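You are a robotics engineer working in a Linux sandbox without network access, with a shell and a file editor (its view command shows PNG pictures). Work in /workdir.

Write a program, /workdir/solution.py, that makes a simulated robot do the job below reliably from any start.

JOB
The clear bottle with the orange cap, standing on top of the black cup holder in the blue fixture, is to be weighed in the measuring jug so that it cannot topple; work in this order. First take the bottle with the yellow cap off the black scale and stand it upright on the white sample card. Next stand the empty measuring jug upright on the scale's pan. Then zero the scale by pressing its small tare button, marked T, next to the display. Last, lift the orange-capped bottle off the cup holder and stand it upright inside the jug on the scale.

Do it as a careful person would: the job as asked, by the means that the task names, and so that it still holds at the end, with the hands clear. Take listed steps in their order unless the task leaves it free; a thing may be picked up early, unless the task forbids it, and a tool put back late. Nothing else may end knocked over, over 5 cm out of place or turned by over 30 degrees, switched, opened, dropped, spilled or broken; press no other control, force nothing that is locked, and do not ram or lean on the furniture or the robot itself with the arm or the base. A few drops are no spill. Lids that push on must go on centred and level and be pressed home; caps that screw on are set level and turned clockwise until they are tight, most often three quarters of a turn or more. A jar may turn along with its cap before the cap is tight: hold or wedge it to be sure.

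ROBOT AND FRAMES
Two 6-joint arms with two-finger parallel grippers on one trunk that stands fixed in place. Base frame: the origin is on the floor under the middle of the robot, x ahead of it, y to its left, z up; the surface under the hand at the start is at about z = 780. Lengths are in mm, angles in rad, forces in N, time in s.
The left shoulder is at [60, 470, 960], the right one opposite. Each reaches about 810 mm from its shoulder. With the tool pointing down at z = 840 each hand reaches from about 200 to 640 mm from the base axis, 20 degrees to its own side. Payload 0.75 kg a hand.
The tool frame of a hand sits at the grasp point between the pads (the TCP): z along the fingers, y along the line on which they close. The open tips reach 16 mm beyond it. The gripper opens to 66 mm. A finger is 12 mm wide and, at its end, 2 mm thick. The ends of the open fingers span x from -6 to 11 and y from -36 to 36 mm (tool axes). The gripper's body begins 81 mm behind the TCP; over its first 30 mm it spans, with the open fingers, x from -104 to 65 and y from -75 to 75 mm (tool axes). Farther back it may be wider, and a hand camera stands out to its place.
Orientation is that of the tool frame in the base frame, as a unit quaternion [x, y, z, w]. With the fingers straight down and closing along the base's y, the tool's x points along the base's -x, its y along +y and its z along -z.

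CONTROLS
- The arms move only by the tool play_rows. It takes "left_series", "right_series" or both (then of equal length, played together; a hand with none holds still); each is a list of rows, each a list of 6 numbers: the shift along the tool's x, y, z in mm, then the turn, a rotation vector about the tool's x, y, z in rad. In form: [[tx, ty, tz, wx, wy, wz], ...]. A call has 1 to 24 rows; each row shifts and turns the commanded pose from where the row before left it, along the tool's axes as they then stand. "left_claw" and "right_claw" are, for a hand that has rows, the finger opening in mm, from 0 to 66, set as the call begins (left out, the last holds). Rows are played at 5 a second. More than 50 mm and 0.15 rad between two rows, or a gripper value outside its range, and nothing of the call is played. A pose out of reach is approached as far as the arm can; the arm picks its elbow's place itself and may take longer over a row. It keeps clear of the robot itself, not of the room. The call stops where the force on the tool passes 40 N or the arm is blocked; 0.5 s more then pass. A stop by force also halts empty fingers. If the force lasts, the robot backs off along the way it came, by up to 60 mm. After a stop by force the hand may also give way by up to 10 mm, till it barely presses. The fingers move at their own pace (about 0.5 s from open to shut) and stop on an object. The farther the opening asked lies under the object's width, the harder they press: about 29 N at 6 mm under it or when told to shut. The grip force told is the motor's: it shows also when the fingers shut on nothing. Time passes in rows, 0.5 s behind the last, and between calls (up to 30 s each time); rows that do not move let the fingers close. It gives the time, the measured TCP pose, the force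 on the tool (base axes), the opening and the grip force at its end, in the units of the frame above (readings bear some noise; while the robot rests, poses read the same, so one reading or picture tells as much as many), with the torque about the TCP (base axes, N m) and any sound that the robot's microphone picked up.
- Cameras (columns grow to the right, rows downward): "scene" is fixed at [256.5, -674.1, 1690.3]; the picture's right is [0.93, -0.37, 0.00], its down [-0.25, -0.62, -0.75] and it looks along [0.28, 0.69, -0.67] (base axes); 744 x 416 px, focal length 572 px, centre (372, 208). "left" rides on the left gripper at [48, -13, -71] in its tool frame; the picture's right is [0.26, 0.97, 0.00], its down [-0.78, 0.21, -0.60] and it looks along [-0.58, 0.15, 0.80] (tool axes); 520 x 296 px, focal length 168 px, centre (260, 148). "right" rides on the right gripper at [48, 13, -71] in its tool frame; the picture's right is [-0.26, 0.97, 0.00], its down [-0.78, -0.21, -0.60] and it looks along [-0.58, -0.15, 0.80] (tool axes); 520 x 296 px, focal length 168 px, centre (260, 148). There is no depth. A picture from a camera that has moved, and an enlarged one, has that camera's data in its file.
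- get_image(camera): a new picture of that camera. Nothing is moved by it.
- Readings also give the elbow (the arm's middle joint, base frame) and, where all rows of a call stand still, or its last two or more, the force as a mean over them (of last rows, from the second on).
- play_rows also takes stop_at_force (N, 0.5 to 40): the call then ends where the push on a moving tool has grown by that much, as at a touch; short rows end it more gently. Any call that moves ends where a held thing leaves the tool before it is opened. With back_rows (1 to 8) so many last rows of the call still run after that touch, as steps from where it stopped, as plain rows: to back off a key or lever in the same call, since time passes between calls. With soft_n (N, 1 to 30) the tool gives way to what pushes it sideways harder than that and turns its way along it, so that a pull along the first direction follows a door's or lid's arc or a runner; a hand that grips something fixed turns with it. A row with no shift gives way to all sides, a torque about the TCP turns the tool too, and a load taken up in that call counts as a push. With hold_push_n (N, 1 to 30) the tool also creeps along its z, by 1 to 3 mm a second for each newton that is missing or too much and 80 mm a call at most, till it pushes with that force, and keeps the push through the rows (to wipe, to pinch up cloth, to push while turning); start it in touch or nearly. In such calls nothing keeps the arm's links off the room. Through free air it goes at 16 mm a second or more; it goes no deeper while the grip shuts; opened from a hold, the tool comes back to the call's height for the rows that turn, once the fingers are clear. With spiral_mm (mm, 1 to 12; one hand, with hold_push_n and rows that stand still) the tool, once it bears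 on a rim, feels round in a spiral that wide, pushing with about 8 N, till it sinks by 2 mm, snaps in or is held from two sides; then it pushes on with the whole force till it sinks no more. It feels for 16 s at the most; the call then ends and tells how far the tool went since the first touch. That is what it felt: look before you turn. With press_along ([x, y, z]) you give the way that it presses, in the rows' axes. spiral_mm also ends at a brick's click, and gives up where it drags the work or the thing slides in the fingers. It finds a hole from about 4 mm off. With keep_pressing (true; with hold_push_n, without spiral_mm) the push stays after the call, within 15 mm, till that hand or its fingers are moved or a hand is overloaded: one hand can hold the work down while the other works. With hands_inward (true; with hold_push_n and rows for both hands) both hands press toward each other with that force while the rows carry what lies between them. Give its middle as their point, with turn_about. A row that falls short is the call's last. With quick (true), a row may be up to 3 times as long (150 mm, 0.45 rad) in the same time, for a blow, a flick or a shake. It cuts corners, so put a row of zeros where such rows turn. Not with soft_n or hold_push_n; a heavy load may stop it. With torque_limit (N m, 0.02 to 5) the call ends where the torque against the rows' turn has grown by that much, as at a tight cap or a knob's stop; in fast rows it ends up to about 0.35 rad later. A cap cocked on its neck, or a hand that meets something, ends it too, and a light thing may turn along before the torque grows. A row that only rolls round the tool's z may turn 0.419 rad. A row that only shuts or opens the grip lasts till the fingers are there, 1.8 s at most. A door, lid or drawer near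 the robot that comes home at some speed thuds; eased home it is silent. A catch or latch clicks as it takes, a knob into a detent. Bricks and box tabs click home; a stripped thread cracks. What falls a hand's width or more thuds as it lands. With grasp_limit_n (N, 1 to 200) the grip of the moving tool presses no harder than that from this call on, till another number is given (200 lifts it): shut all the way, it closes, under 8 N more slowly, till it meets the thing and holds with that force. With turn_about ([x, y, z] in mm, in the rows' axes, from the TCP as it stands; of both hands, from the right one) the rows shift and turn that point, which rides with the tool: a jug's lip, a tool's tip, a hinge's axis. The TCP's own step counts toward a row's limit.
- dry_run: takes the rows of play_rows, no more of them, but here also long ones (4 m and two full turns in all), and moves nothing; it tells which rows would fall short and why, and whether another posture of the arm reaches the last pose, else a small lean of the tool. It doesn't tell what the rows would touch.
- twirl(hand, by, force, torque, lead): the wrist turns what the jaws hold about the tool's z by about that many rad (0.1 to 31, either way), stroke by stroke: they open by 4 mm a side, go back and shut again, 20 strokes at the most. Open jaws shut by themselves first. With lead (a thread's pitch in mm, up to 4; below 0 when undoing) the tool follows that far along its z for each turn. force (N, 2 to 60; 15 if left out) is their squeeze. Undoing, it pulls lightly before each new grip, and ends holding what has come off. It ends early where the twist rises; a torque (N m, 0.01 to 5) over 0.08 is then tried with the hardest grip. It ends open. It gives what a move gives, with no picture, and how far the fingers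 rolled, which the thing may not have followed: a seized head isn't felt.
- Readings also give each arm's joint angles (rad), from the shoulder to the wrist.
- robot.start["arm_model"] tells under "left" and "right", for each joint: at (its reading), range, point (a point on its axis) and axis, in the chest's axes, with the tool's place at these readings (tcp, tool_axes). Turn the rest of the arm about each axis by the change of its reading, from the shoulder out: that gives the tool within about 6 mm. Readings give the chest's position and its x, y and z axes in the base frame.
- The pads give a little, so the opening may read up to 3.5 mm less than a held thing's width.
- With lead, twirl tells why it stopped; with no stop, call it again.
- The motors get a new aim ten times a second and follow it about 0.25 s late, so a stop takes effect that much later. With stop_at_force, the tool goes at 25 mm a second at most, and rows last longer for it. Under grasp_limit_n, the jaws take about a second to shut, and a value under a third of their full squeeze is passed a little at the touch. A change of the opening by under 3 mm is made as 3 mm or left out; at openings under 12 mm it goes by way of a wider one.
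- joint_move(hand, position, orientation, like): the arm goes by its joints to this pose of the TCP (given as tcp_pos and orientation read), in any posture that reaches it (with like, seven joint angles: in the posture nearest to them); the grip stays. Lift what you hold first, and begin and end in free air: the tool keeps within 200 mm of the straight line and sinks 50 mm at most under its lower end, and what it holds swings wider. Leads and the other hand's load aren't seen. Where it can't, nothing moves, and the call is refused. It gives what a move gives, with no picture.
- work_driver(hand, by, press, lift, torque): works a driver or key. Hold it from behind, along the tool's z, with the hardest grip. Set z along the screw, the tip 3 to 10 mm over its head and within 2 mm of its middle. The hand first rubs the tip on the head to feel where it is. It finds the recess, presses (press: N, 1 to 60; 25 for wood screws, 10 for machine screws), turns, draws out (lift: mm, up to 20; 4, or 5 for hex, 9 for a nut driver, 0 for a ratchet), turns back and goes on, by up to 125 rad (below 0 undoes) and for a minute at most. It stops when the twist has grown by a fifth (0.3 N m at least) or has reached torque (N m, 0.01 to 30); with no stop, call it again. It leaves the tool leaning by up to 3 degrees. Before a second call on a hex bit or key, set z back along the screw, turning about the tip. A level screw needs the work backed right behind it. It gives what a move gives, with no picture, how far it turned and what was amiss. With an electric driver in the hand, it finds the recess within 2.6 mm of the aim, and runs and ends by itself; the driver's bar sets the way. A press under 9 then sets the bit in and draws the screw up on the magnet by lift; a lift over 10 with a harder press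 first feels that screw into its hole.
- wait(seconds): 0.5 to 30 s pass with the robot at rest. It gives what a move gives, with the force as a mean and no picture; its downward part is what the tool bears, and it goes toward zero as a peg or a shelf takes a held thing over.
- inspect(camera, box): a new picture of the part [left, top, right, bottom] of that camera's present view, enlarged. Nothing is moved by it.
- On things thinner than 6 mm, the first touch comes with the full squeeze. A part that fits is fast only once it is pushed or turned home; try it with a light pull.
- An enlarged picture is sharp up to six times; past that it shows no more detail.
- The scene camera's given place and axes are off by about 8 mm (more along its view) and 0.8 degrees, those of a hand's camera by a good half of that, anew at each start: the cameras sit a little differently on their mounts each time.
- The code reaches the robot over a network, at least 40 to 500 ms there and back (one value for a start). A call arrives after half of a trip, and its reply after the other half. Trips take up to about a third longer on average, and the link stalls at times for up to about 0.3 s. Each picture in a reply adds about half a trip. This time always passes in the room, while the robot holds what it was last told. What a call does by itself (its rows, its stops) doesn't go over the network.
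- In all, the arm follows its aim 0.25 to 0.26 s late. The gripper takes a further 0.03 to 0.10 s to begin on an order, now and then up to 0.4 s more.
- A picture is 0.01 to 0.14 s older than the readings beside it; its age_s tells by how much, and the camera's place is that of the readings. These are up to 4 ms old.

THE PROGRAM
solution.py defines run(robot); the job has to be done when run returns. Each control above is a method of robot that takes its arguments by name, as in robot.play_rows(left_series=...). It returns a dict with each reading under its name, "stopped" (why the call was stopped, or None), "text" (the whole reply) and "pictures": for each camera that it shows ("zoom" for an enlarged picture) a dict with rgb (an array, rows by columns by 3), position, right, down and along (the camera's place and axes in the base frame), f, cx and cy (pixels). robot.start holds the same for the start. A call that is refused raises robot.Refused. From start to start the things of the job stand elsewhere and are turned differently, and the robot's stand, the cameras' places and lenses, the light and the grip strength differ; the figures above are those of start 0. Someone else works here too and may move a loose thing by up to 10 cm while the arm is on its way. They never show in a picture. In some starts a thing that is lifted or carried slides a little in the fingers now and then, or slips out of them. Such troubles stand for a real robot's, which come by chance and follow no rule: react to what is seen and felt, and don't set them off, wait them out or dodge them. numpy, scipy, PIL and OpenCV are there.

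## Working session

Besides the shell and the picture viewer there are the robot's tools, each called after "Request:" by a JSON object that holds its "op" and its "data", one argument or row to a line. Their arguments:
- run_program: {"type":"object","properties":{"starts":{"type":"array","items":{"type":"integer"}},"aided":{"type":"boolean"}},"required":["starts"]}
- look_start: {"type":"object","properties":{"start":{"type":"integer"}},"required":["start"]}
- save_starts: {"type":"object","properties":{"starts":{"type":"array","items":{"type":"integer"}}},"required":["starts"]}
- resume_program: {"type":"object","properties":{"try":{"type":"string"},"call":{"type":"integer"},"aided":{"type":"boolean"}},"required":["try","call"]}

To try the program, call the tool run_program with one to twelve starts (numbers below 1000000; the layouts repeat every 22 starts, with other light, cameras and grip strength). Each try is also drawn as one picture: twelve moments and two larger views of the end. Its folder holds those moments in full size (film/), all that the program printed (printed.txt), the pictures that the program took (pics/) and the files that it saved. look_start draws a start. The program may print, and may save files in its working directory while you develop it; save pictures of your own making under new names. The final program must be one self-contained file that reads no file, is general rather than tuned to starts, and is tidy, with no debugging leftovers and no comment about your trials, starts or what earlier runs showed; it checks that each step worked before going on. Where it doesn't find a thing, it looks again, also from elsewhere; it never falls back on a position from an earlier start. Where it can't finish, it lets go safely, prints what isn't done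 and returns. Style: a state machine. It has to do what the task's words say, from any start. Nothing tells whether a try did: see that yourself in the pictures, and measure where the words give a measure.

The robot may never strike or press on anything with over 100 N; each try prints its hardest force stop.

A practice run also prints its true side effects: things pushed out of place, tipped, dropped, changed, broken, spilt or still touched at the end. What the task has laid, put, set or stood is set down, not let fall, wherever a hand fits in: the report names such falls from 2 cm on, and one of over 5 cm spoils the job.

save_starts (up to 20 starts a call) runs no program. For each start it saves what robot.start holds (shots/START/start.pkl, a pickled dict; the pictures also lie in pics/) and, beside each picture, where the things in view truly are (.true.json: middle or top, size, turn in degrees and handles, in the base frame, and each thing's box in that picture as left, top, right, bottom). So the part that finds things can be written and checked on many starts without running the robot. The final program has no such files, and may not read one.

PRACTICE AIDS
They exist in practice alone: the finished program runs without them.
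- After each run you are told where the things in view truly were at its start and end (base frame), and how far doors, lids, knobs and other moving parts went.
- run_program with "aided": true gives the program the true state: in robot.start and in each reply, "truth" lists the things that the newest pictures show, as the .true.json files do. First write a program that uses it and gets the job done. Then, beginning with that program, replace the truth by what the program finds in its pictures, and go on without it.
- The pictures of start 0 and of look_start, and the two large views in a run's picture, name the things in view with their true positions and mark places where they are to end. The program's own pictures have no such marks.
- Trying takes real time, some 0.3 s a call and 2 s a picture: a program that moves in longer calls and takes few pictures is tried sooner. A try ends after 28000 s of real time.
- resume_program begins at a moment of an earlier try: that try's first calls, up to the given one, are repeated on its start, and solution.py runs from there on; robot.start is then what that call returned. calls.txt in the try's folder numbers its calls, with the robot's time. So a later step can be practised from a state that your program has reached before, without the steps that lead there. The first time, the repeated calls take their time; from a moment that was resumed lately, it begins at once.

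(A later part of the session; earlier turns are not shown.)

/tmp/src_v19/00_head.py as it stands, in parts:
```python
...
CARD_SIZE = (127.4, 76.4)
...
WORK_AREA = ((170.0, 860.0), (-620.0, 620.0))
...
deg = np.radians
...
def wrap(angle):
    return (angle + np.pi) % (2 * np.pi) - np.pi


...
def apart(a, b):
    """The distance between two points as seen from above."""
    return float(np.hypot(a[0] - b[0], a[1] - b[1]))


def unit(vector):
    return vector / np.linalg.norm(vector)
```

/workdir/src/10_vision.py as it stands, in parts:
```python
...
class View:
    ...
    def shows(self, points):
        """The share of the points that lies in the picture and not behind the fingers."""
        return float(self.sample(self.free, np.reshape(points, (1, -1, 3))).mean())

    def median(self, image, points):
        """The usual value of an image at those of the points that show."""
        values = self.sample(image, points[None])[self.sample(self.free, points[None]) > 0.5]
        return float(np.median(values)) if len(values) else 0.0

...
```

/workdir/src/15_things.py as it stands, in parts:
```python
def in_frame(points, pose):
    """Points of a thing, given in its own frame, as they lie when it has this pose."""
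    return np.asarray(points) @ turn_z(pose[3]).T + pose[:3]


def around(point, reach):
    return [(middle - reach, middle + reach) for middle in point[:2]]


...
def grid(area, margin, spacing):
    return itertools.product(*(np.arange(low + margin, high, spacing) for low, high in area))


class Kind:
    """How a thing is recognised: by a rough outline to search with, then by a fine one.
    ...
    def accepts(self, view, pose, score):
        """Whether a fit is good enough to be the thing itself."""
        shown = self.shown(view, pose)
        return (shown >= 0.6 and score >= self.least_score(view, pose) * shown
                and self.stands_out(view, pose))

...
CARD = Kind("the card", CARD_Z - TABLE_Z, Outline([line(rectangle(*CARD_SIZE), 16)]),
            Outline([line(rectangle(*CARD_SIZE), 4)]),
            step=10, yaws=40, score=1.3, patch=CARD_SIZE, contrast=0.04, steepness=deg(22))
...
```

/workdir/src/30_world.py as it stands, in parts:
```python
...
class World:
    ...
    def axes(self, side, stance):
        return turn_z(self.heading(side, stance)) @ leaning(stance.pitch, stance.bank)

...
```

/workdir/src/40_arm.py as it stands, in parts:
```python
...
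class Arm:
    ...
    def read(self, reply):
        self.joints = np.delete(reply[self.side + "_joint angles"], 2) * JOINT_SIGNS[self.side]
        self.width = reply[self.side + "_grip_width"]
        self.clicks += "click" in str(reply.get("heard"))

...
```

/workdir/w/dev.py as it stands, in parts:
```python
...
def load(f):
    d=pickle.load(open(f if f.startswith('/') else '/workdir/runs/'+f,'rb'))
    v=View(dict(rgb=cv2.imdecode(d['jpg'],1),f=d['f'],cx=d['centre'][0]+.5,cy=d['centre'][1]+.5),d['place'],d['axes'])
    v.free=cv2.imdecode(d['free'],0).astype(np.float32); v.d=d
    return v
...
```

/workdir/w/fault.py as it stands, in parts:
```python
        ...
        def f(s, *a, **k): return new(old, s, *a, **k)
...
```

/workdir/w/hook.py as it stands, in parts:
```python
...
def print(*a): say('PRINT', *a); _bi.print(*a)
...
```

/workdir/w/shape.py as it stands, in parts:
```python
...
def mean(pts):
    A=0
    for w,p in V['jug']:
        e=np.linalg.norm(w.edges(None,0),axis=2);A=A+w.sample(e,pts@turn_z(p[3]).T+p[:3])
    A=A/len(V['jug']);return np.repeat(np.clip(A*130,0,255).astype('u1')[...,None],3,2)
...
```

View /workdir/w/a.png

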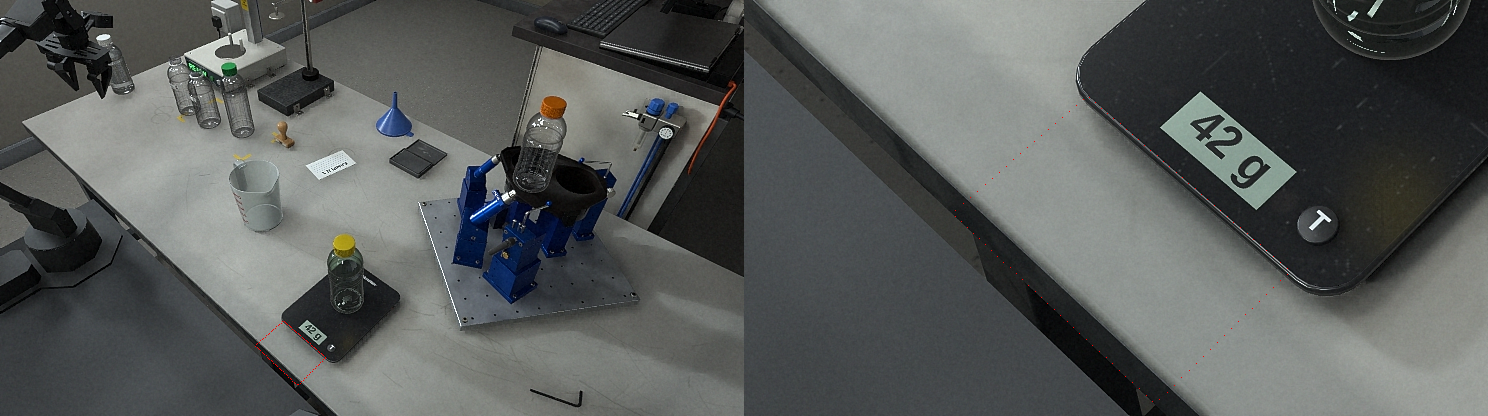

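```bash
cd /workdir; python3 w/t12.py 018 019 020 022 2>/dev/null | awk '{print substr($1,1,3), $3, $12}' | sort -k2,2 -k1,1 | awk '{k=$2" "$1; a[k]=a[k]" "$3} END{for(k in a) print k, a[k]}' | sort; cat > w/t13.py <<'E'
exec(open('/workdir/w/dev.py').read())
from multiprocessing import Pool
import os
def sides(v,p):
    tones=v.tones().mean(2);o=[]
    for k in range(4):
        a,b=np.array(CARD_SIZE)[::1 if k%2==0 else -1]/2
        q=p+(0,0,0,k*np.pi/2)
        pts=lambda d:in_frame(np.linspace((a+d,-.8*b,0),(a+d,.8*b,0),21),q)
        o.append(v.median(tones,pts(-7))-v.median(tones,pts(7)) if v.shows(pts(7))>.3 and v.shows(pts(-7))>.3 else 9)
    return np.sort(o)
def one(f):
    v=load(f);out=[]
    if 'C' not in v.d['truth']: return out
    t=v.d['truth']['C'];cam='s' if f.endswith('scene.pkl') else 'z' if f.endswith('_z.pkl') else 'h'
    if cam=='z':
        c=v.place+v.axes@np.r_[(v.size/2-v.centre)/v.f,1]*1;d=c-v.place;c=v.place+d*(782-v.place[2])/d[2]
        fits=CARD.fits(v,around(c,20),782,2)
    elif cam=='s': fits=CARD.fits(v,WORK_AREA,782,8)
    else: fits=[x for m in grid(WORK_AREA,120,240) if v.shows([(x,y,782) for x in np.linspace(m[0]-130,m[0]+130,5) for y in np.linspace(m[1]-130,m[1]+130,5)])>.1 for x in CARD.fits(v,around(m,130),782,3)]
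    for p,s in fits:
        if Kind.accepts(CARD,v,p,s*(1.25 if cam=='s' else 1)):
            ok=np.linalg.norm(np.cross(unit(p[:3]-v.place),t[:3]-p[:3]))<45 and abs(wrap(2*(p[3]-deg(t[3]))))<.3
            on=apart(v.d['truth'].get('Y',(0,0)),t)<50
            out.append((f[14:],cam,ok,on,s,sides(v,p),p))
    return out
if __name__=='__main__':
    fs=[f for f in sorted(glob.glob('/workdir/runs/01[789]*/v0[0-3]*.pkl')+glob.glob('/workdir/runs/020*/v0[0-3]*.pkl')) if 'scene.pkl' not in f or 'v003' in f]
    R=sum(Pool(2).map(one,fs),[]);pickle.dump(R,open('/workdir/w/t13.pkl','wb'))
E
time python3 w/t13.py; cat > w/t13r.py <<'E'
import pickle,numpy as np
R=pickle.load(open('/workdir/w/t13.pkl','rb'))
for cam in 'szh':
  for ok in (1,0):
    B={}
    for x in R:
        if x[1]==cam and x[2]==ok and (x[0] not in B or x[4]>B[x[0]][4]): B[x[0]]=x
    r=list(B.values())
    if r: print(cam,ok,len(r),*[np.percentile([x[5][k] for x in r],(0,2,10,50,90,98,100)).round(2).tolist() for k in(0,1)],np.percentile([x[4] for x in r],(0,10,50,100)).round(2).tolist())
E
python3 w/t13r.py
```

```text
Still running in the background as job /tmp/bash_jobs.1000/4196840995ce (pid 6496).
```

```bash
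cat /tmp/bash_jobs.1000/4196840995ce/stdout
```

```text
s 1 47 [0.09, 0.13, 0.18, 0.29, 0.35, 0.35, 0.35] [0.13, 0.14, 0.2, 0.32, 0.36, 0.38, 0.39] [1.6, 2.0, 2.21, 2.45]
s 0 16 [-0.42, -0.4, -0.31, -0.1, -0.0, 0.04, 0.06] [-0.02, -0.02, -0.02, 0.02, 0.1, 0.22, 0.26] [1.05, 1.08, 1.19, 1.63]
z 1 49 [0.25, 0.26, 0.29, 0.33, 0.35, 0.37, 0.38] [0.25, 0.28, 0.31, 0.35, 0.37, 0.38, 0.4] [1.58, 1.91, 2.23, 2.62]
h 1 214 [0.03, 0.07, 0.14, 0.28, 0.36, 0.37, 0.38] [0.08, 0.16, 0.2, 0.32, 0.37, 0.38, 0.39] [0.97, 1.42, 1.83, 2.35]
h 0 27 [-0.79, -0.78, -0.5, -0.02, 0.23, 0.3, 0.31] [-0.18, -0.16, -0.01, 0.21, 0.31, 0.44, 0.54] [0.82, 0.91, 1.32, 1.83]
```

```bash
cd /workdir; ls; ls w; wc -l src/*.py; cat w/build.sh; cat src/00_head.py src/10_vision.py
```

```text
pics
runs
shots
solution.py
src
start0
w
a.png
b.png
bf.sh
build.sh
camerr.py
cams.pkl
col.py
col2.py
crops.pkl
dev.py
ed.py
exp_head.py
fault.py
fing.pkl
fing.py
fing2.py
fingfit.pkl
fiterr.py
fix.py
hook.py
lib0.py
m0.png
m1.png
m2.png
mont.py
plat.py
pnp.py
rect.py
rep.py
shape.py
shape2.py
summ.py
t1.py
t10.py
t11.py
t12.py
t13.pkl
t13.py
t13r.py
t2.py
t3.py
t3_0.pkl
t3_1.pkl
t3r.py
t3v.py
t4.py
t5.py
t6.py
t7.py
t8.py
t9.pkl
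t9.py
zcrops.pkl
   82 src/00_head.py
  186 src/10_vision.py
  141 src/15_things.py
   54 src/20_kinematics.py
  127 src/30_world.py
  205 src/40_arm.py
  186 src/50_eyes.py
  297 src/60_plan.py
  386 src/70_job.py
 1664 total
#!/bin/sh
cd /workdir; cat src/*.py > solution.py; [ "$1" = dev ] && cat w/hook.py >> solution.py; python3 -c "import ast;ast.parse(open('solution.py').read())" && wc -l solution.py
"""Weigh the orange-capped bottle in the measuring jug.

A state machine clears the scale, stands the jug on it, tares it and stands the bottle in the jug.
Things are found by fitting their outlines to pictures. All sightings together are also used
to work out how far the cameras and the arms truly lie from their readings.
Lengths are in mm and angles in rad, in the base frame unless said otherwise.
"""
import copy
import itertools
from collections import Counter, namedtuple
from enum import Enum, auto

import cv2
import numpy as np
from scipy.ndimage import maximum_filter
from scipy.optimize import approx_fprime
from scipy.spatial.transform import Rotation

# The things. A bottle is placed by the middle of its cap, the jug by the middle of its rim
# (its yaw points to the handle), the scale by its display (its yaw points to the pan).
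TABLE_Z = 780.0
CARD_Z = TABLE_Z + 2.0
PAN_Z = TABLE_Z + 18.0
HOLDER_Z = TABLE_Z + 236.0
BOTTLE_RADIUS = 36.5
CAP_RADIUS, CAP_HEIGHT, CAP_ABOVE_FOOT = 20.6, 21.0, 183.5
JUG_HEIGHT, JUG_RIM_RADIUS, JUG_FOOT_RADIUS, JUG_FLOOR = 145.2, 58.7, 50.2, 4.0
CARD_SIZE = (127.4, 76.4)
SCALE_SIZE, SCALE_MIDDLE, DISPLAY_SIZE = (218.5, 167.3), 86.5, (24.5, 60.5)
PAN_ON_SCALE = np.array([104.0, 0.0, 0.0])
BUTTON_ON_SCALE = np.array([0.0, -54.7, 2.5])
WORK_AREA = ((170.0, 860.0), (-620.0, 620.0))
CLEAR_AREA = ((270.0, 620.0), (-350.0, 340.0))

UP = np.array([0.0, 0.0, 1.0])
deg = np.radians


class Setback(Exception):
    """A step did not work; the state machine decides what to do about it."""


def turn_x(angle):
    c, s = np.cos(angle), np.sin(angle)
    return np.array([[1, 0, 0], [0, c, -s], [0, s, c]])


def turn_y(angle):
    c, s = np.cos(angle), np.sin(angle)
    return np.array([[c, 0, s], [0, 1, 0], [-s, 0, c]])


def turn_z(angle):
    c, s = np.cos(angle), np.sin(angle)
    return np.array([[c, -s, 0], [s, c, 0], [0, 0, 1]])


def turn_by(vector):
    return Rotation.from_rotvec(vector).as_matrix()


def wrap(angle):
    return (angle + np.pi) % (2 * np.pi) - np.pi


def level(angle):
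    return np.array([np.cos(angle), np.sin(angle), 0.0])


def bearing(vector):
    return np.arctan2(vector[1], vector[0])


def apart(a, b):
    """The distance between two points as seen from above."""
    return float(np.hypot(a[0] - b[0], a[1] - b[1]))


def unit(vector):
    return vector / np.linalg.norm(vector)


# ---------------------------------------------------------------------------------- pictures

def disc(diameter):
    return cv2.getStructuringElement(cv2.MORPH_ELLIPSE, (diameter, diameter))


class View:
    """A picture together with the place and axes (right, down, along) of its camera."""

    def __init__(self, picture, place, axes):
        self.rgb = np.ascontiguousarray(picture["rgb"], np.uint8)
        self.size = np.array(self.rgb.shape[1::-1])
        self.f = picture["f"]
        self.centre = np.array([picture["cx"], picture["cy"]]) - 0.5
        self.place, self.axes = place, axes
        self.free = np.ones(self.rgb.shape[:2], np.float32)
        self._edges = {}

    def local(self, points):
        return (points - self.place) @ self.axes

    def project(self, points):
        local = self.local(points)
        return self.centre + self.f * local[..., :2] / np.maximum(local[..., 2:], 1.0)

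    def pixels_per_mm(self, point):
        return self.f / max(self.local(point)[2], 30.0)

    def hide(self, corners):
        """Leave out the part of the picture that a body with these corners covers."""
        hull = cv2.convexHull(np.clip(self.project(corners), -5000, 5000).astype(np.int32))
        cv2.fillConvexPoly(self.free, hull, 0.0)
        cv2.polylines(self.free, [hull], True, 0.0, 7)
        self._edges = {}

    def sample(self, image, points):
        """The values of an image of this view where the points (rows, columns, 3) show."""
        pixels = np.clip(self.project(points), -10, 10000).astype(np.float32)
        return cv2.remap(image, pixels, None, cv2.INTER_LINEAR)

    def shows(self, points):
        """The share of the points that lies in the picture and not behind the fingers."""
        return float(self.sample(self.free, np.reshape(points, (1, -1, 3))).mean())

    def median(self, image, points):
        """The usual value of an image at those of the points that show."""
        values = self.sample(image, points[None])[self.sample(self.free, points[None]) > 0.5]
        return float(np.median(values)) if len(values) else 0.0

    def tones(self, hues=None):
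        """The picture on a log scale or, given a range of hues, how strongly it has those."""
        image = self.rgb.astype(np.float32)
        if hues is None:
            return np.log(image + 16)
        hue, saturation, value = cv2.split(cv2.cvtColor(image, cv2.COLOR_RGB2HSV))
        in_range = np.clip(np.minimum(hue - hues[0], hues[1] - hue) / 3 + 0.5, 0, 1)
        pale = np.interp(value, (238, 250), (0.33, 0.1))    # overexposure bleaches a colour
        strength = in_range * np.maximum((saturation - pale) * value - 3, 0) / 40
        # Fill in highlights and grooves, and make up for the pale pixels round the edge.
        filled = cv2.morphologyEx(strength, cv2.MORPH_CLOSE, disc(11))
        return (filled + cv2.dilate(filled, disc(3)))[..., None] / 2

    def edges(self, hues, blur):
        """Edge directions as doubled-angle vectors whose length hardly depends on contrast."""
        blur = 0 if blur < 0.7 else min(round(2 * np.log2(blur)), 8) + 2
        if (hues, 0) not in self._edges:
            image = cv2.GaussianBlur(self.tones(hues), (0, 0), 0.8)
            gx, gy = (np.atleast_3d(cv2.Sobel(image, -1, k, 1 - k)) for k in (1, 0))
            power = (gx * gx + gy * gy).sum(2)
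            faint = 3 * np.median(power) + (0.003 if hues is None else 0.1)
            weight = self.free / (cv2.GaussianBlur(power, (0, 0), 2.0) + faint)
            field = np.dstack([(gx * gx - gy * gy).sum(2), 2 * (gx * gy).sum(2)])
            self._edges[hues, 0] = (field * weight[..., None]).astype(np.float32)
        if (hues, blur) not in self._edges:
            self._edges[hues, blur] = cv2.GaussianBlur(self._edges[hues, 0], (0, 0),
                                                       2 ** (blur / 2 - 1))
        return self._edges[hues, blur]


class Outline:
    """The edges of a thing as short strokes. Strokes that face the camera turn with the view."""

    def __init__(self, strokes, facing=(), hues=None, turning=True):
        self.strokes = np.concatenate([*strokes, *facing]).astype(np.float32)
        self.facing = np.arange(len(self.strokes)) >= sum(map(len, strokes))
        self.hues, self.turning = hues, turning and bool(strokes)
        self.size = float(np.linalg.norm(self.strokes[..., :2], axis=-1).mean())

    def placed(self, poses, eye):
        """The strokes' ends for poses (x, y, z, yaw), as (pose, stroke, end, xyz)."""
        poses = np.asarray(poses, np.float32)
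        towards = np.arctan2(eye[1] - poses[:, 1], eye[0] - poses[:, 0]).astype(np.float32)
        yaw = np.where(self.facing, towards[:, None], poses[:, 3:4])[..., None]
        c, s, (x, y, z) = np.cos(yaw), np.sin(yaw), np.moveaxis(self.strokes, -1, 0)
        turned = np.stack(np.broadcast_arrays(c * x - s * y, s * x + c * y, z), -1)
        return turned + poses[:, None, None, :3]

    def match(self, view, poses, blur=0):
        """How well the picture's edges follow the strokes, for each pose."""
        scores = []
        for first in range(0, len(poses), 2000):
            ends = view.project(self.placed(poses[first:first + 2000], view.place))
            middle = np.clip((ends[:, :, 0] + ends[:, :, 1]) / 2, -10, 10000).astype(np.float32)
            dx, dy = np.moveaxis(ends[:, :, 1] - ends[:, :, 0], -1, 0)
            seen = cv2.remap(view.edges(self.hues, blur), middle, None, cv2.INTER_LINEAR)
            along = seen[..., 0] * (dy * dy - dx * dx) - seen[..., 1] * 2 * dx * dy
            scores.append((along / (dx * dx + dy * dy + 1e-9)).mean(1))
        return np.concatenate(scores)

    def refine(self, view, pose, step, loose=False):
        """Climb to the best pose nearby, at its height or (loose) also at another distance."""
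        pose = np.array(pose, float)
        scale = view.pixels_per_mm(pose[:3])
        moves = np.eye(4)[:2]
        if loose:
            sight = pose[:3] - view.place
            across = unit(np.cross(sight, view.axes[:, 1]))
            moves = np.c_[[across, unit(np.cross(sight, across)), 0.7 * sight / self.size],
                          np.zeros(3)]
        if self.turning:
            moves = np.vstack([moves, [0, 0, 0, 1.2 / self.size]])
        pattern = np.array(list(itertools.product((0, -1, 1), repeat=len(moves)))) @ moves
        while step * scale > 0.1:
            for _ in range(4):
                best = self.match(view, pose + step * pattern, step * scale).argmax()
                pose = pose + step * pattern[best]
                if best == 0:
                    break
            step *= 0.6
        return pose, float(self.match(view, pose[None])[0])

    def search(self, view, area, z, yaws, step, count):
        """The most promising poses on a grid over an area at height z."""
        xs, ys = (np.arange(low, high + step, step) for low, high in area)
        poses = np.stack(np.meshgrid(xs, ys, [z], yaws, indexing="ij"), -1).reshape(-1, 4)
        blur = 0.6 * step * view.pixels_per_mm(poses.mean(0)[:3])
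        scores = self.match(view, poses, blur).reshape(len(xs), len(ys), -1)
        peaks = np.flatnonzero(scores == maximum_filter(scores, (5, 5, 3), mode="wrap"))
        return poses[peaks[np.argsort(-scores.ravel()[peaks])[:count]]]


def line(points, spacing):
    """Strokes along a chain of points."""
    points = np.asarray(points, float)
    run = np.r_[0, np.cumsum(np.linalg.norm(np.diff(points, axis=0), axis=1))]
    count = max(round(run[-1] / spacing), 1)
    at = (np.arange(count)[:, None] + [0.4, 0.6]) * run[-1] / count
    return np.stack([np.interp(at, run, points[:, k]) for k in range(3)], -1)


def arc(radius, z, start=0, end=360, centre=(0, 0)):
    angles = deg(np.linspace(start, end, 73))
    return np.c_[centre[0] + radius * np.cos(angles), centre[1] + radius * np.sin(angles),
                 np.full(len(angles), float(z))]


def rectangle(length, width, x=0.0, corner=0.0):
    signs = ((1, 1), (-1, 1), (-1, -1), (1, -1))
    points = np.vstack([arc(corner, 0, 90 * k, 90 * k + 90,
                            (x + sx * (length / 2 - corner), sy * (width / 2 - corner)))
                        for k, (sx, sy) in enumerate(signs)])
    return np.vstack([points, points[:1]])


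def jug_rim():
    from_spout = np.abs(np.linspace(-180, 180, 73))
    return arc(JUG_RIM_RADIUS + 12.4 * np.exp(-(from_spout / 19.5) ** 2), 0)


def jug_handle():
    arm = [[(62, y, -13.5), (86, y, -13.5), (93.5, y, -19.5)] for y in (-10.3, 10.3)]
    bar = [[(96.5 + x, y, -33), (93.8 + x, y, -108)]
           for x, y in ((0, -10.3), (0, 10.3), (-4.5, 0), (4.5, 0))]
    return [line(edge, 3) for edge in arm] + [line(edge, 12) for edge in bar]


def flanks(top_radius, top, foot_radius, foot, spacing):
    """The two sides and the near half of the foot of an upright round body."""
    sides = [[(1, s * top_radius, top), (1, s * foot_radius, foot)] for s in (-1, 1)]
    return [line(edge, spacing) for edge in sides + [arc(foot_radius, foot, -90, 90)]]


def cap_outline(hues, spacing):
    top = CAP_HEIGHT / 2
    return Outline([], [line(arc(CAP_RADIUS, top), spacing)]
                   + flanks(CAP_RADIUS, top, CAP_RADIUS, -top, spacing), hues)
```

```bash
cd /workdir; cat src/15_things.py src/20_kinematics.py src/30_world.py
```

```text
def in_frame(points, pose):
    """Points of a thing, given in its own frame, as they lie when it has this pose."""
    return np.asarray(points) @ turn_z(pose[3]).T + pose[:3]


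def around(point, reach):
    return [(middle - reach, middle + reach) for middle in point[:2]]


def inside(area, point):
    return all(low < value < high for value, (low, high) in zip(point, area))


def grid(area, margin, spacing):
    return itertools.product(*(np.arange(low + margin, high, spacing) for low, high in area))


class Kind:
    """How a thing is recognised: by a rough outline to search with, then by a fine one.

    Its pose lies `height` above what it stands on. Its patch is a rectangle that must be brighter
    than its surroundings by `contrast`. From lower down than `steepness` it can't be measured.
    """

    def __init__(self, name, height, rough, fine, step, yaws, score, patch, contrast, steepness):
        self.name, self.height, self.rough, self.fine, self.step = name, height, rough, fine, step
        self.yaws = np.arange(yaws) * 2 * np.pi / yaws
        self.score, self.patch, self.contrast, self.steepness = score, patch, contrast, steepness

    def shown(self, view, pose):
        """The share of the outline that the view shows, or zero if it is too small or flat."""
        if (unit(view.place - pose[:3])[2] < np.sin(self.steepness) or view.local(pose[:3])[2] < 60
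                or self.fine.size * view.pixels_per_mm(pose[:3]) < 5):
            return 0.0
        return view.shows(self.fine.placed([pose], view.place))

    def accepts(self, view, pose, score):
        """Whether a fit is good enough to be the thing itself."""
        shown = self.shown(view, pose)
        return (shown >= 0.6 and score >= self.least_score(view, pose) * shown
                and self.stands_out(view, pose))

    def least_score(self, view, pose):
        """From very near, the outline is too plain to match the thing as well as from afar."""
        return self.score * (0.65 if np.linalg.norm(pose[:3] - view.place) < 180 else 1)

    def stands_out(self, view, pose):
        tones, border = view.tones().mean(2), line(rectangle(*self.patch), 3)[:, 0]
        inner, outer = (view.median(tones, in_frame(k * border, pose)) for k in (0.8, 1.4))
        return inner - outer > self.contrast and inner > np.log(55)

    def fits(self, view, area, z, count):
        """The best fitting poses in an area at about this height, with their scores."""
        poses = self.rough.search(view, area, z, self.yaws if self.rough.turning else [0.0],
                                  self.step, count)
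        poses = [self.rough.refine(view, pose, self.step / 2)[0] for pose in poses]
        if self.fine.turning and not self.rough.turning:
            poses = [turned for pose in poses
                     for turned in self.fine.search(view, around(pose, 3), z, self.yaws, 3, 2)]
        fits = sorted((self.fine.refine(view, pose, 2) for pose in poses), key=lambda fit: -fit[1])
        return [self.fine.refine(view, pose, 2, loose=True) for pose, _ in fits[:4]]

    def best(self, view, fits):
        """The best of the fits that is good enough, or None."""
        fits = sorted(fits, key=lambda fit: -fit[1])
        return next((pose for pose, score in fits if self.accepts(view, pose, score)), None)


class Bottle(Kind):
    """A clear bottle is recognised by its cap, which must be more coloured than the rest."""

    def __init__(self, name, hues):
        super().__init__(name, CAP_ABOVE_FOOT, cap_outline(hues, 8), cap_outline(hues, 2), step=6,
                         yaws=1, score=0.8, patch=None, contrast=0.2, steepness=deg(-40))

    def stands_out(self, view, pose):
        tones = view.tones(self.fine.hues)[..., 0]
        inner, outer = (view.median(tones, pose[:3] + arc(radius, 0) @ view.axes.T)
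                        for radius in (9, 32))
        return inner - outer > self.contrast


JUG_FLANKS = (JUG_RIM_RADIUS, -6, JUG_FOOT_RADIUS, -JUG_HEIGHT)
SCALE_TOP = rectangle(*SCALE_SIZE, SCALE_MIDDLE, 20)
YELLOW = Bottle("the yellow-capped bottle", (37, 68))
ORANGE = Bottle("the orange-capped bottle", (12, 33))
CARD = Kind("the card", CARD_Z - TABLE_Z, Outline([line(rectangle(*CARD_SIZE), 16)]),
            Outline([line(rectangle(*CARD_SIZE), 4)]),
            step=10, yaws=40, score=1.3, patch=CARD_SIZE, contrast=0.04, steepness=deg(22))
JUG = Kind("the jug", JUG_HEIGHT,
           Outline([], [line(arc(JUG_RIM_RADIUS, 0), 12)] + flanks(*JUG_FLANKS, 14)),
           Outline([line(jug_rim(), 3)] + jug_handle(), flanks(*JUG_FLANKS, 12)),
           step=8, yaws=72, score=0.82, patch=(70, 70), contrast=-1.0, steepness=deg(22))
SCALE = Kind("the scale", PAN_Z - TABLE_Z + 0.4,
             Outline([line(SCALE_TOP, 28), line(rectangle(*DISPLAY_SIZE), 12)]),
             Outline([line(SCALE_TOP, 10), line(rectangle(*DISPLAY_SIZE), 2.5),
                      line(arc(8.7, BUTTON_ON_SCALE[2], centre=BUTTON_ON_SCALE[:2]), 5)]),
             step=12, yaws=48, score=1.2, patch=DISPLAY_SIZE, contrast=0.2, steepness=deg(22))
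DISPLAY = Outline([line(rectangle(*DISPLAY_SIZE), 2)])
KINDS = (SCALE, CARD, JUG, YELLOW, ORANGE)

# The open fingers as a hand's camera sees them, in the tool frame.
FINGER_EDGES = np.array([[(15.3, 51.1, -20), (8.2, 36.1, 14.8)],
                         [(8.2, 32.8, 14.8), (-2.3, 32.8, 14.8)],
                         [(-2.3, 33.4, 14.8), (-10.9, 35.2, -16)]])
FINGER_CORNERS = np.vstack([*FINGER_EDGES, (23.4, 68.3, -60), (-24.6, 38.1, -65)])
FINGERS = Outline([line(edge * (1, s, 1), 1.2) for s in (-1, 1) for edge in FINGER_EDGES],
                  turning=False)


def finger_offset(view):
    """How far the open fingers show from where they are, in a view set in the tool frame."""
    sight = unit(-view.place)
    poses = np.vstack([FINGERS.search(view, around(d * sight, 11), d * sight[2], [0.0], 1.2, 1)
                       for d in range(-24, 25, 6)])
    poses = poses[np.argsort(-FINGERS.match(view, poses, 2))[:3]]
    pose, score = max((FINGERS.refine(view, pose, 0.8, loose=True) for pose in poses),
                      key=lambda fit: fit[1])
    return pose[:3], score


def display_ink(view, pose):
    """The dark marks on the scale's display, upright and at four pixels to the millimetre."""
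    x, y = np.meshgrid(np.arange(11, -11, -0.25), np.arange(29, -29, -0.25), indexing="ij")
    shade = view.sample(view.rgb[..., 1], in_frame(np.dstack([x, y, 0 * x]), pose))
    return shade < np.mean(np.percentile(shade, (2, 80)))


def reads_zero(ink):
    """Whether the marks are just two: a ring and the unit behind it."""
    boxes = cv2.connectedComponentsWithStats(ink.astype(np.uint8))[2]
    marks = sorted(tuple(box) for box in boxes[1:] if box[4] > 120)
    if len(marks) != 2:
        return False
    left, top, width, height, _ = marks[0]
    digit = ink[top:top + height, left:left + width]
    middle = digit[height // 3:2 * height // 3]
    return bool(width < 0.9 * height and not middle[:, width // 2].any()
                and middle[:, :width // 2].any(1).all() and middle[:, width // 2:].any(1).all())


# -------------------------------------------------------------------------------- kinematics

SIDES = ("left", "right")
SHOULDER = {"left": np.array([60.0, 470.0, 960.0]), "right": np.array([60.0, -470.0, 960.0])}
JOINT_SIGNS = {"left": np.array([-1, 1, 1, -1, 1, -1]), "right": np.ones(6)}
UPPER_ARM, FOREARM, HAND, ELBOW_OFFSET = 305.9, 300.0, 199.7, 0.196
JOINT_RANGE = np.array([[-2.6, -1.7, 0.34, -1.9, -1.7, -2.75], [2.6, 1.15, 2.9, 1.9, 2.1, 2.75]])

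Posture = namedtuple("Posture", "elbow wrist tcp axes")


class Stance(namedtuple("Stance", "tcp pitch turn bank", defaults=(0.0, 0.0))):
    """A true pose of a hand. The fingers lean by pitch from straight down towards the heading,
    which is the direction from the shoulder plus turn, and by bank to the left of it."""

    def shifted(self, by):
        return self._replace(tcp=self.tcp + by)

    def towards(self, other, share):
        return Stance(*(a + share * (b - a) for a, b in zip(self, other)))

    def distance(self, other):
        turning = max(abs(a - b) for a, b in zip(self[1:], other[1:]))
        return max(np.linalg.norm(other.tcp - self.tcp), 200 * turning)


def leaning(pitch, bank=0.0):
    """The tool's axes in the frame of its heading."""
    return turn_x(bank) @ turn_y(np.pi - pitch)


def forward(side, joints):
    waist = turn_z(joints[0])
    fore = waist @ turn_y(joints[1] + joints[2])
    axes = fore @ turn_z(joints[3]) @ turn_y(joints[4]) @ turn_z(joints[5])
    elbow = SHOULDER[side] + UPPER_ARM * (waist @ turn_y(joints[1] + ELBOW_OFFSET))[:, 2]
    wrist = elbow + FOREARM * fore[:, 2]
    return Posture(elbow, wrist, wrist + HAND * axes[:, 2], axes)


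def inverse(side, tcp, axes):
    """The joint angles for a pose. The forearm rolls only if the fingers leave the arm's plane."""
    wrist = tcp - HAND * axes[:, 2] - SHOULDER[side]
    cosine = (wrist @ wrist - UPPER_ARM ** 2 - FOREARM ** 2) / (2 * UPPER_ARM * FOREARM)
    bend = np.arccos(np.clip(cosine, -1, 1))
    lean = (np.arctan2(np.hypot(wrist[0], wrist[1]), wrist[2])
            - np.arctan2(FOREARM * np.sin(bend), UPPER_ARM + FOREARM * np.cos(bend)))
    rest = (turn_z(bearing(wrist)) @ turn_y(lean + bend)).T @ axes
    roll = bearing(rest[:, 2]) if abs(rest[1, 2]) > 1e-6 else 0.0
    rest = turn_z(roll).T @ rest
    return np.array([bearing(wrist), lean - ELBOW_OFFSET, bend + ELBOW_OFFSET, roll,
                     np.arctan2(rest[0, 2], rest[2, 2]), np.arctan2(rest[1, 0], rest[1, 1])])


# ------------------------------------------------------------------- what is known of the room

# A camera as the readings give it: "scene" in the base frame, that of a hand in its tool frame.
Camera = namedtuple("Camera", "name joints place axes")
Sighting = namedtuple("Sighting", "camera spot local weights")

# What may be off, and by how much as a rule: the scene camera's axes and place,
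# and for each arm its place, its joint angles and the axes of its camera.
ARM_DOUBT = [5.0] * 3 + [0.012] * 3 + [0.04] * 3 + [0.005] * 3
DOUBT = np.array([0.009] * 3 + [6.0, 6.0, 10.0] + ARM_DOUBT + ARM_DOUBT)
ERRORS_OF = {"scene": slice(0, 6), "left": slice(6, 18), "right": slice(18, 30)}


class World:
    """Where the things are, and how far the cameras and arms lie from their readings.

    Each stay of a thing in one place is a spot. Spots and errors are fitted to all sightings.
    """

    def __init__(self):
        self.errors = np.zeros(len(DOUBT))
        self.spots, self.heights, self.sightings = np.zeros((0, 3)), [], []
        self.spot_of, self.yaw_of = {}, {}

    def __contains__(self, kind):
        return kind in self.spot_of

    def __getitem__(self, kind):
        if kind not in self:
            raise Setback(f"{kind.name} has not been found")
        return np.append(self.spots[self.spot_of[kind]], self.yaw_of[kind])

    def put(self, kind, pose):
        """Begin a new stay of a thing, of which only the height is taken as sure."""
        self.spot_of[kind], self.yaw_of[kind] = len(self.spots), pose[3]
        self.spots = np.vstack([self.spots, pose[:3]])
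        self.heights.append(pose[2])

    def forget(self, kind):
        self.spot_of.pop(kind, None)

    def seen_by(self, name, kind=None):
        """How often a camera has seen anything, or a thing in its present place."""
        return sum(kind is None or sighting.spot == self.spot_of[kind]
                   for sighting in self.sightings if sighting.camera.name == name)

    def pan(self):
        return in_frame(PAN_ON_SCALE, self[SCALE])

    def ground(self, point):
        """The height of what lies under a point."""
        for kind, size, middle, z in ((SCALE, SCALE_SIZE, SCALE_MIDDLE, PAN_Z),
                                      (CARD, CARD_SIZE, 0, CARD_Z)):
            if kind in self:
                local = (point[:3] - self[kind][:3]) @ turn_z(self[kind][3]) - (middle, 0, 0)
                if (np.abs(local[:2]) < np.divide(size, 2)).all():
                    return z
        return TABLE_Z

    def posture(self, side, joints, errors=None):
        """Where an arm truly is when its joints read so."""
        own = (self.errors if errors is None else errors)[ERRORS_OF[side]]
        *points, axes = forward(side, joints + own[3:9])
        return Posture(*(point + own[:3] for point in points), axes)

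    def heading(self, side, stance):
        return bearing(stance.tcp - self.errors[ERRORS_OF[side]][:3] - SHOULDER[side]) + stance.turn

    def axes(self, side, stance):
        return turn_z(self.heading(side, stance)) @ leaning(stance.pitch, stance.bank)

    def joints(self, side, stance):
        """What an arm's joints read when it truly has this stance, or None if it can't."""
        own = self.errors[ERRORS_OF[side]]
        joints = inverse(side, stance.tcp - own[:3], self.axes(side, stance))
        straight_and_rolled = abs(joints[4]) < 0.35 and abs(joints[3]) > 1e-3
        if straight_and_rolled or (joints != np.clip(joints, *JOINT_RANGE)).any():
            return None
        return joints - own[3:9]

    def locate(self, camera, errors=None):
        """The true place and axes of a camera."""
        own = (self.errors if errors is None else errors)[ERRORS_OF[camera.name]]
        if camera.name == "scene":
            return camera.place + camera.axes @ own[3:], camera.axes @ turn_by(own[:3])
        posture = self.posture(camera.name, camera.joints, errors)
        axes = posture.axes @ turn_by(own[9:])
        return posture.tcp + axes @ camera.place, axes @ camera.axes

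    def sight(self, kind, camera, view, pose):
        """Note that a view shows a thing at this pose."""
        local = view.local(pose[:3])
        distance, pixel = np.linalg.norm(local), 1 / view.pixels_per_mm(pose[:3])
        sideways = np.hypot(0.7, 0.5 * pixel + (0 if camera.name == "scene" else 0.003 * distance))
        lengthways = 1 + distance * (0.012 + 0.7 * pixel / kind.fine.size)
        along = local / distance
        across = unit(np.cross(along, (0, 1, 0)))
        weights = np.array([across / sideways, np.cross(along, across) / sideways,
                            along / lengthways])
        self.sightings.append(Sighting(camera, self.spot_of[kind], local, weights))

    def misfits(self, state):
        """How far the sightings, the errors and the heights lie from what is to be expected."""
        errors, spots = state[:len(DOUBT)] * DOUBT, state[len(DOUBT):].reshape(-1, 3)
        rows, last = [], None
        for camera, spot, local, weights in self.sightings:
            if camera is not last:
                last, (place, axes) = camera, self.locate(camera, errors)
            rows.append(weights @ ((spots[spot] - place) @ axes - local))
        return np.concatenate([*rows, state[:len(DOUBT)], (spots[:, 2] - self.heights) / 0.7,
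                               (spots - self.spots)[:, :2].ravel() / 200])

    def solve(self):
        """Gauss-Newton steps that trust a sighting the less, the worse it agrees with the rest."""
        state = np.concatenate([self.errors / DOUBT, self.spots.ravel()])
        count = 3 * len(self.sightings)
        for _ in range(2):
            misfits, slopes = self.misfits(state), approx_fprime(state, self.misfits, 1e-4)
            trust = np.ones(len(misfits))
            for _ in range(8):
                step = np.linalg.solve(slopes.T * trust @ slopes, -slopes.T @ (trust * misfits))
                left = (misfits + slopes @ step)[:count].reshape(-1, 3)
                trust[:count] = np.repeat(1 / (1 + (left ** 2).sum(1) / 9), 3)
            state = state + step
        self.errors, self.spots = state[:len(DOUBT)] * DOUBT, state[len(DOUBT):].reshape(-1, 3)
```

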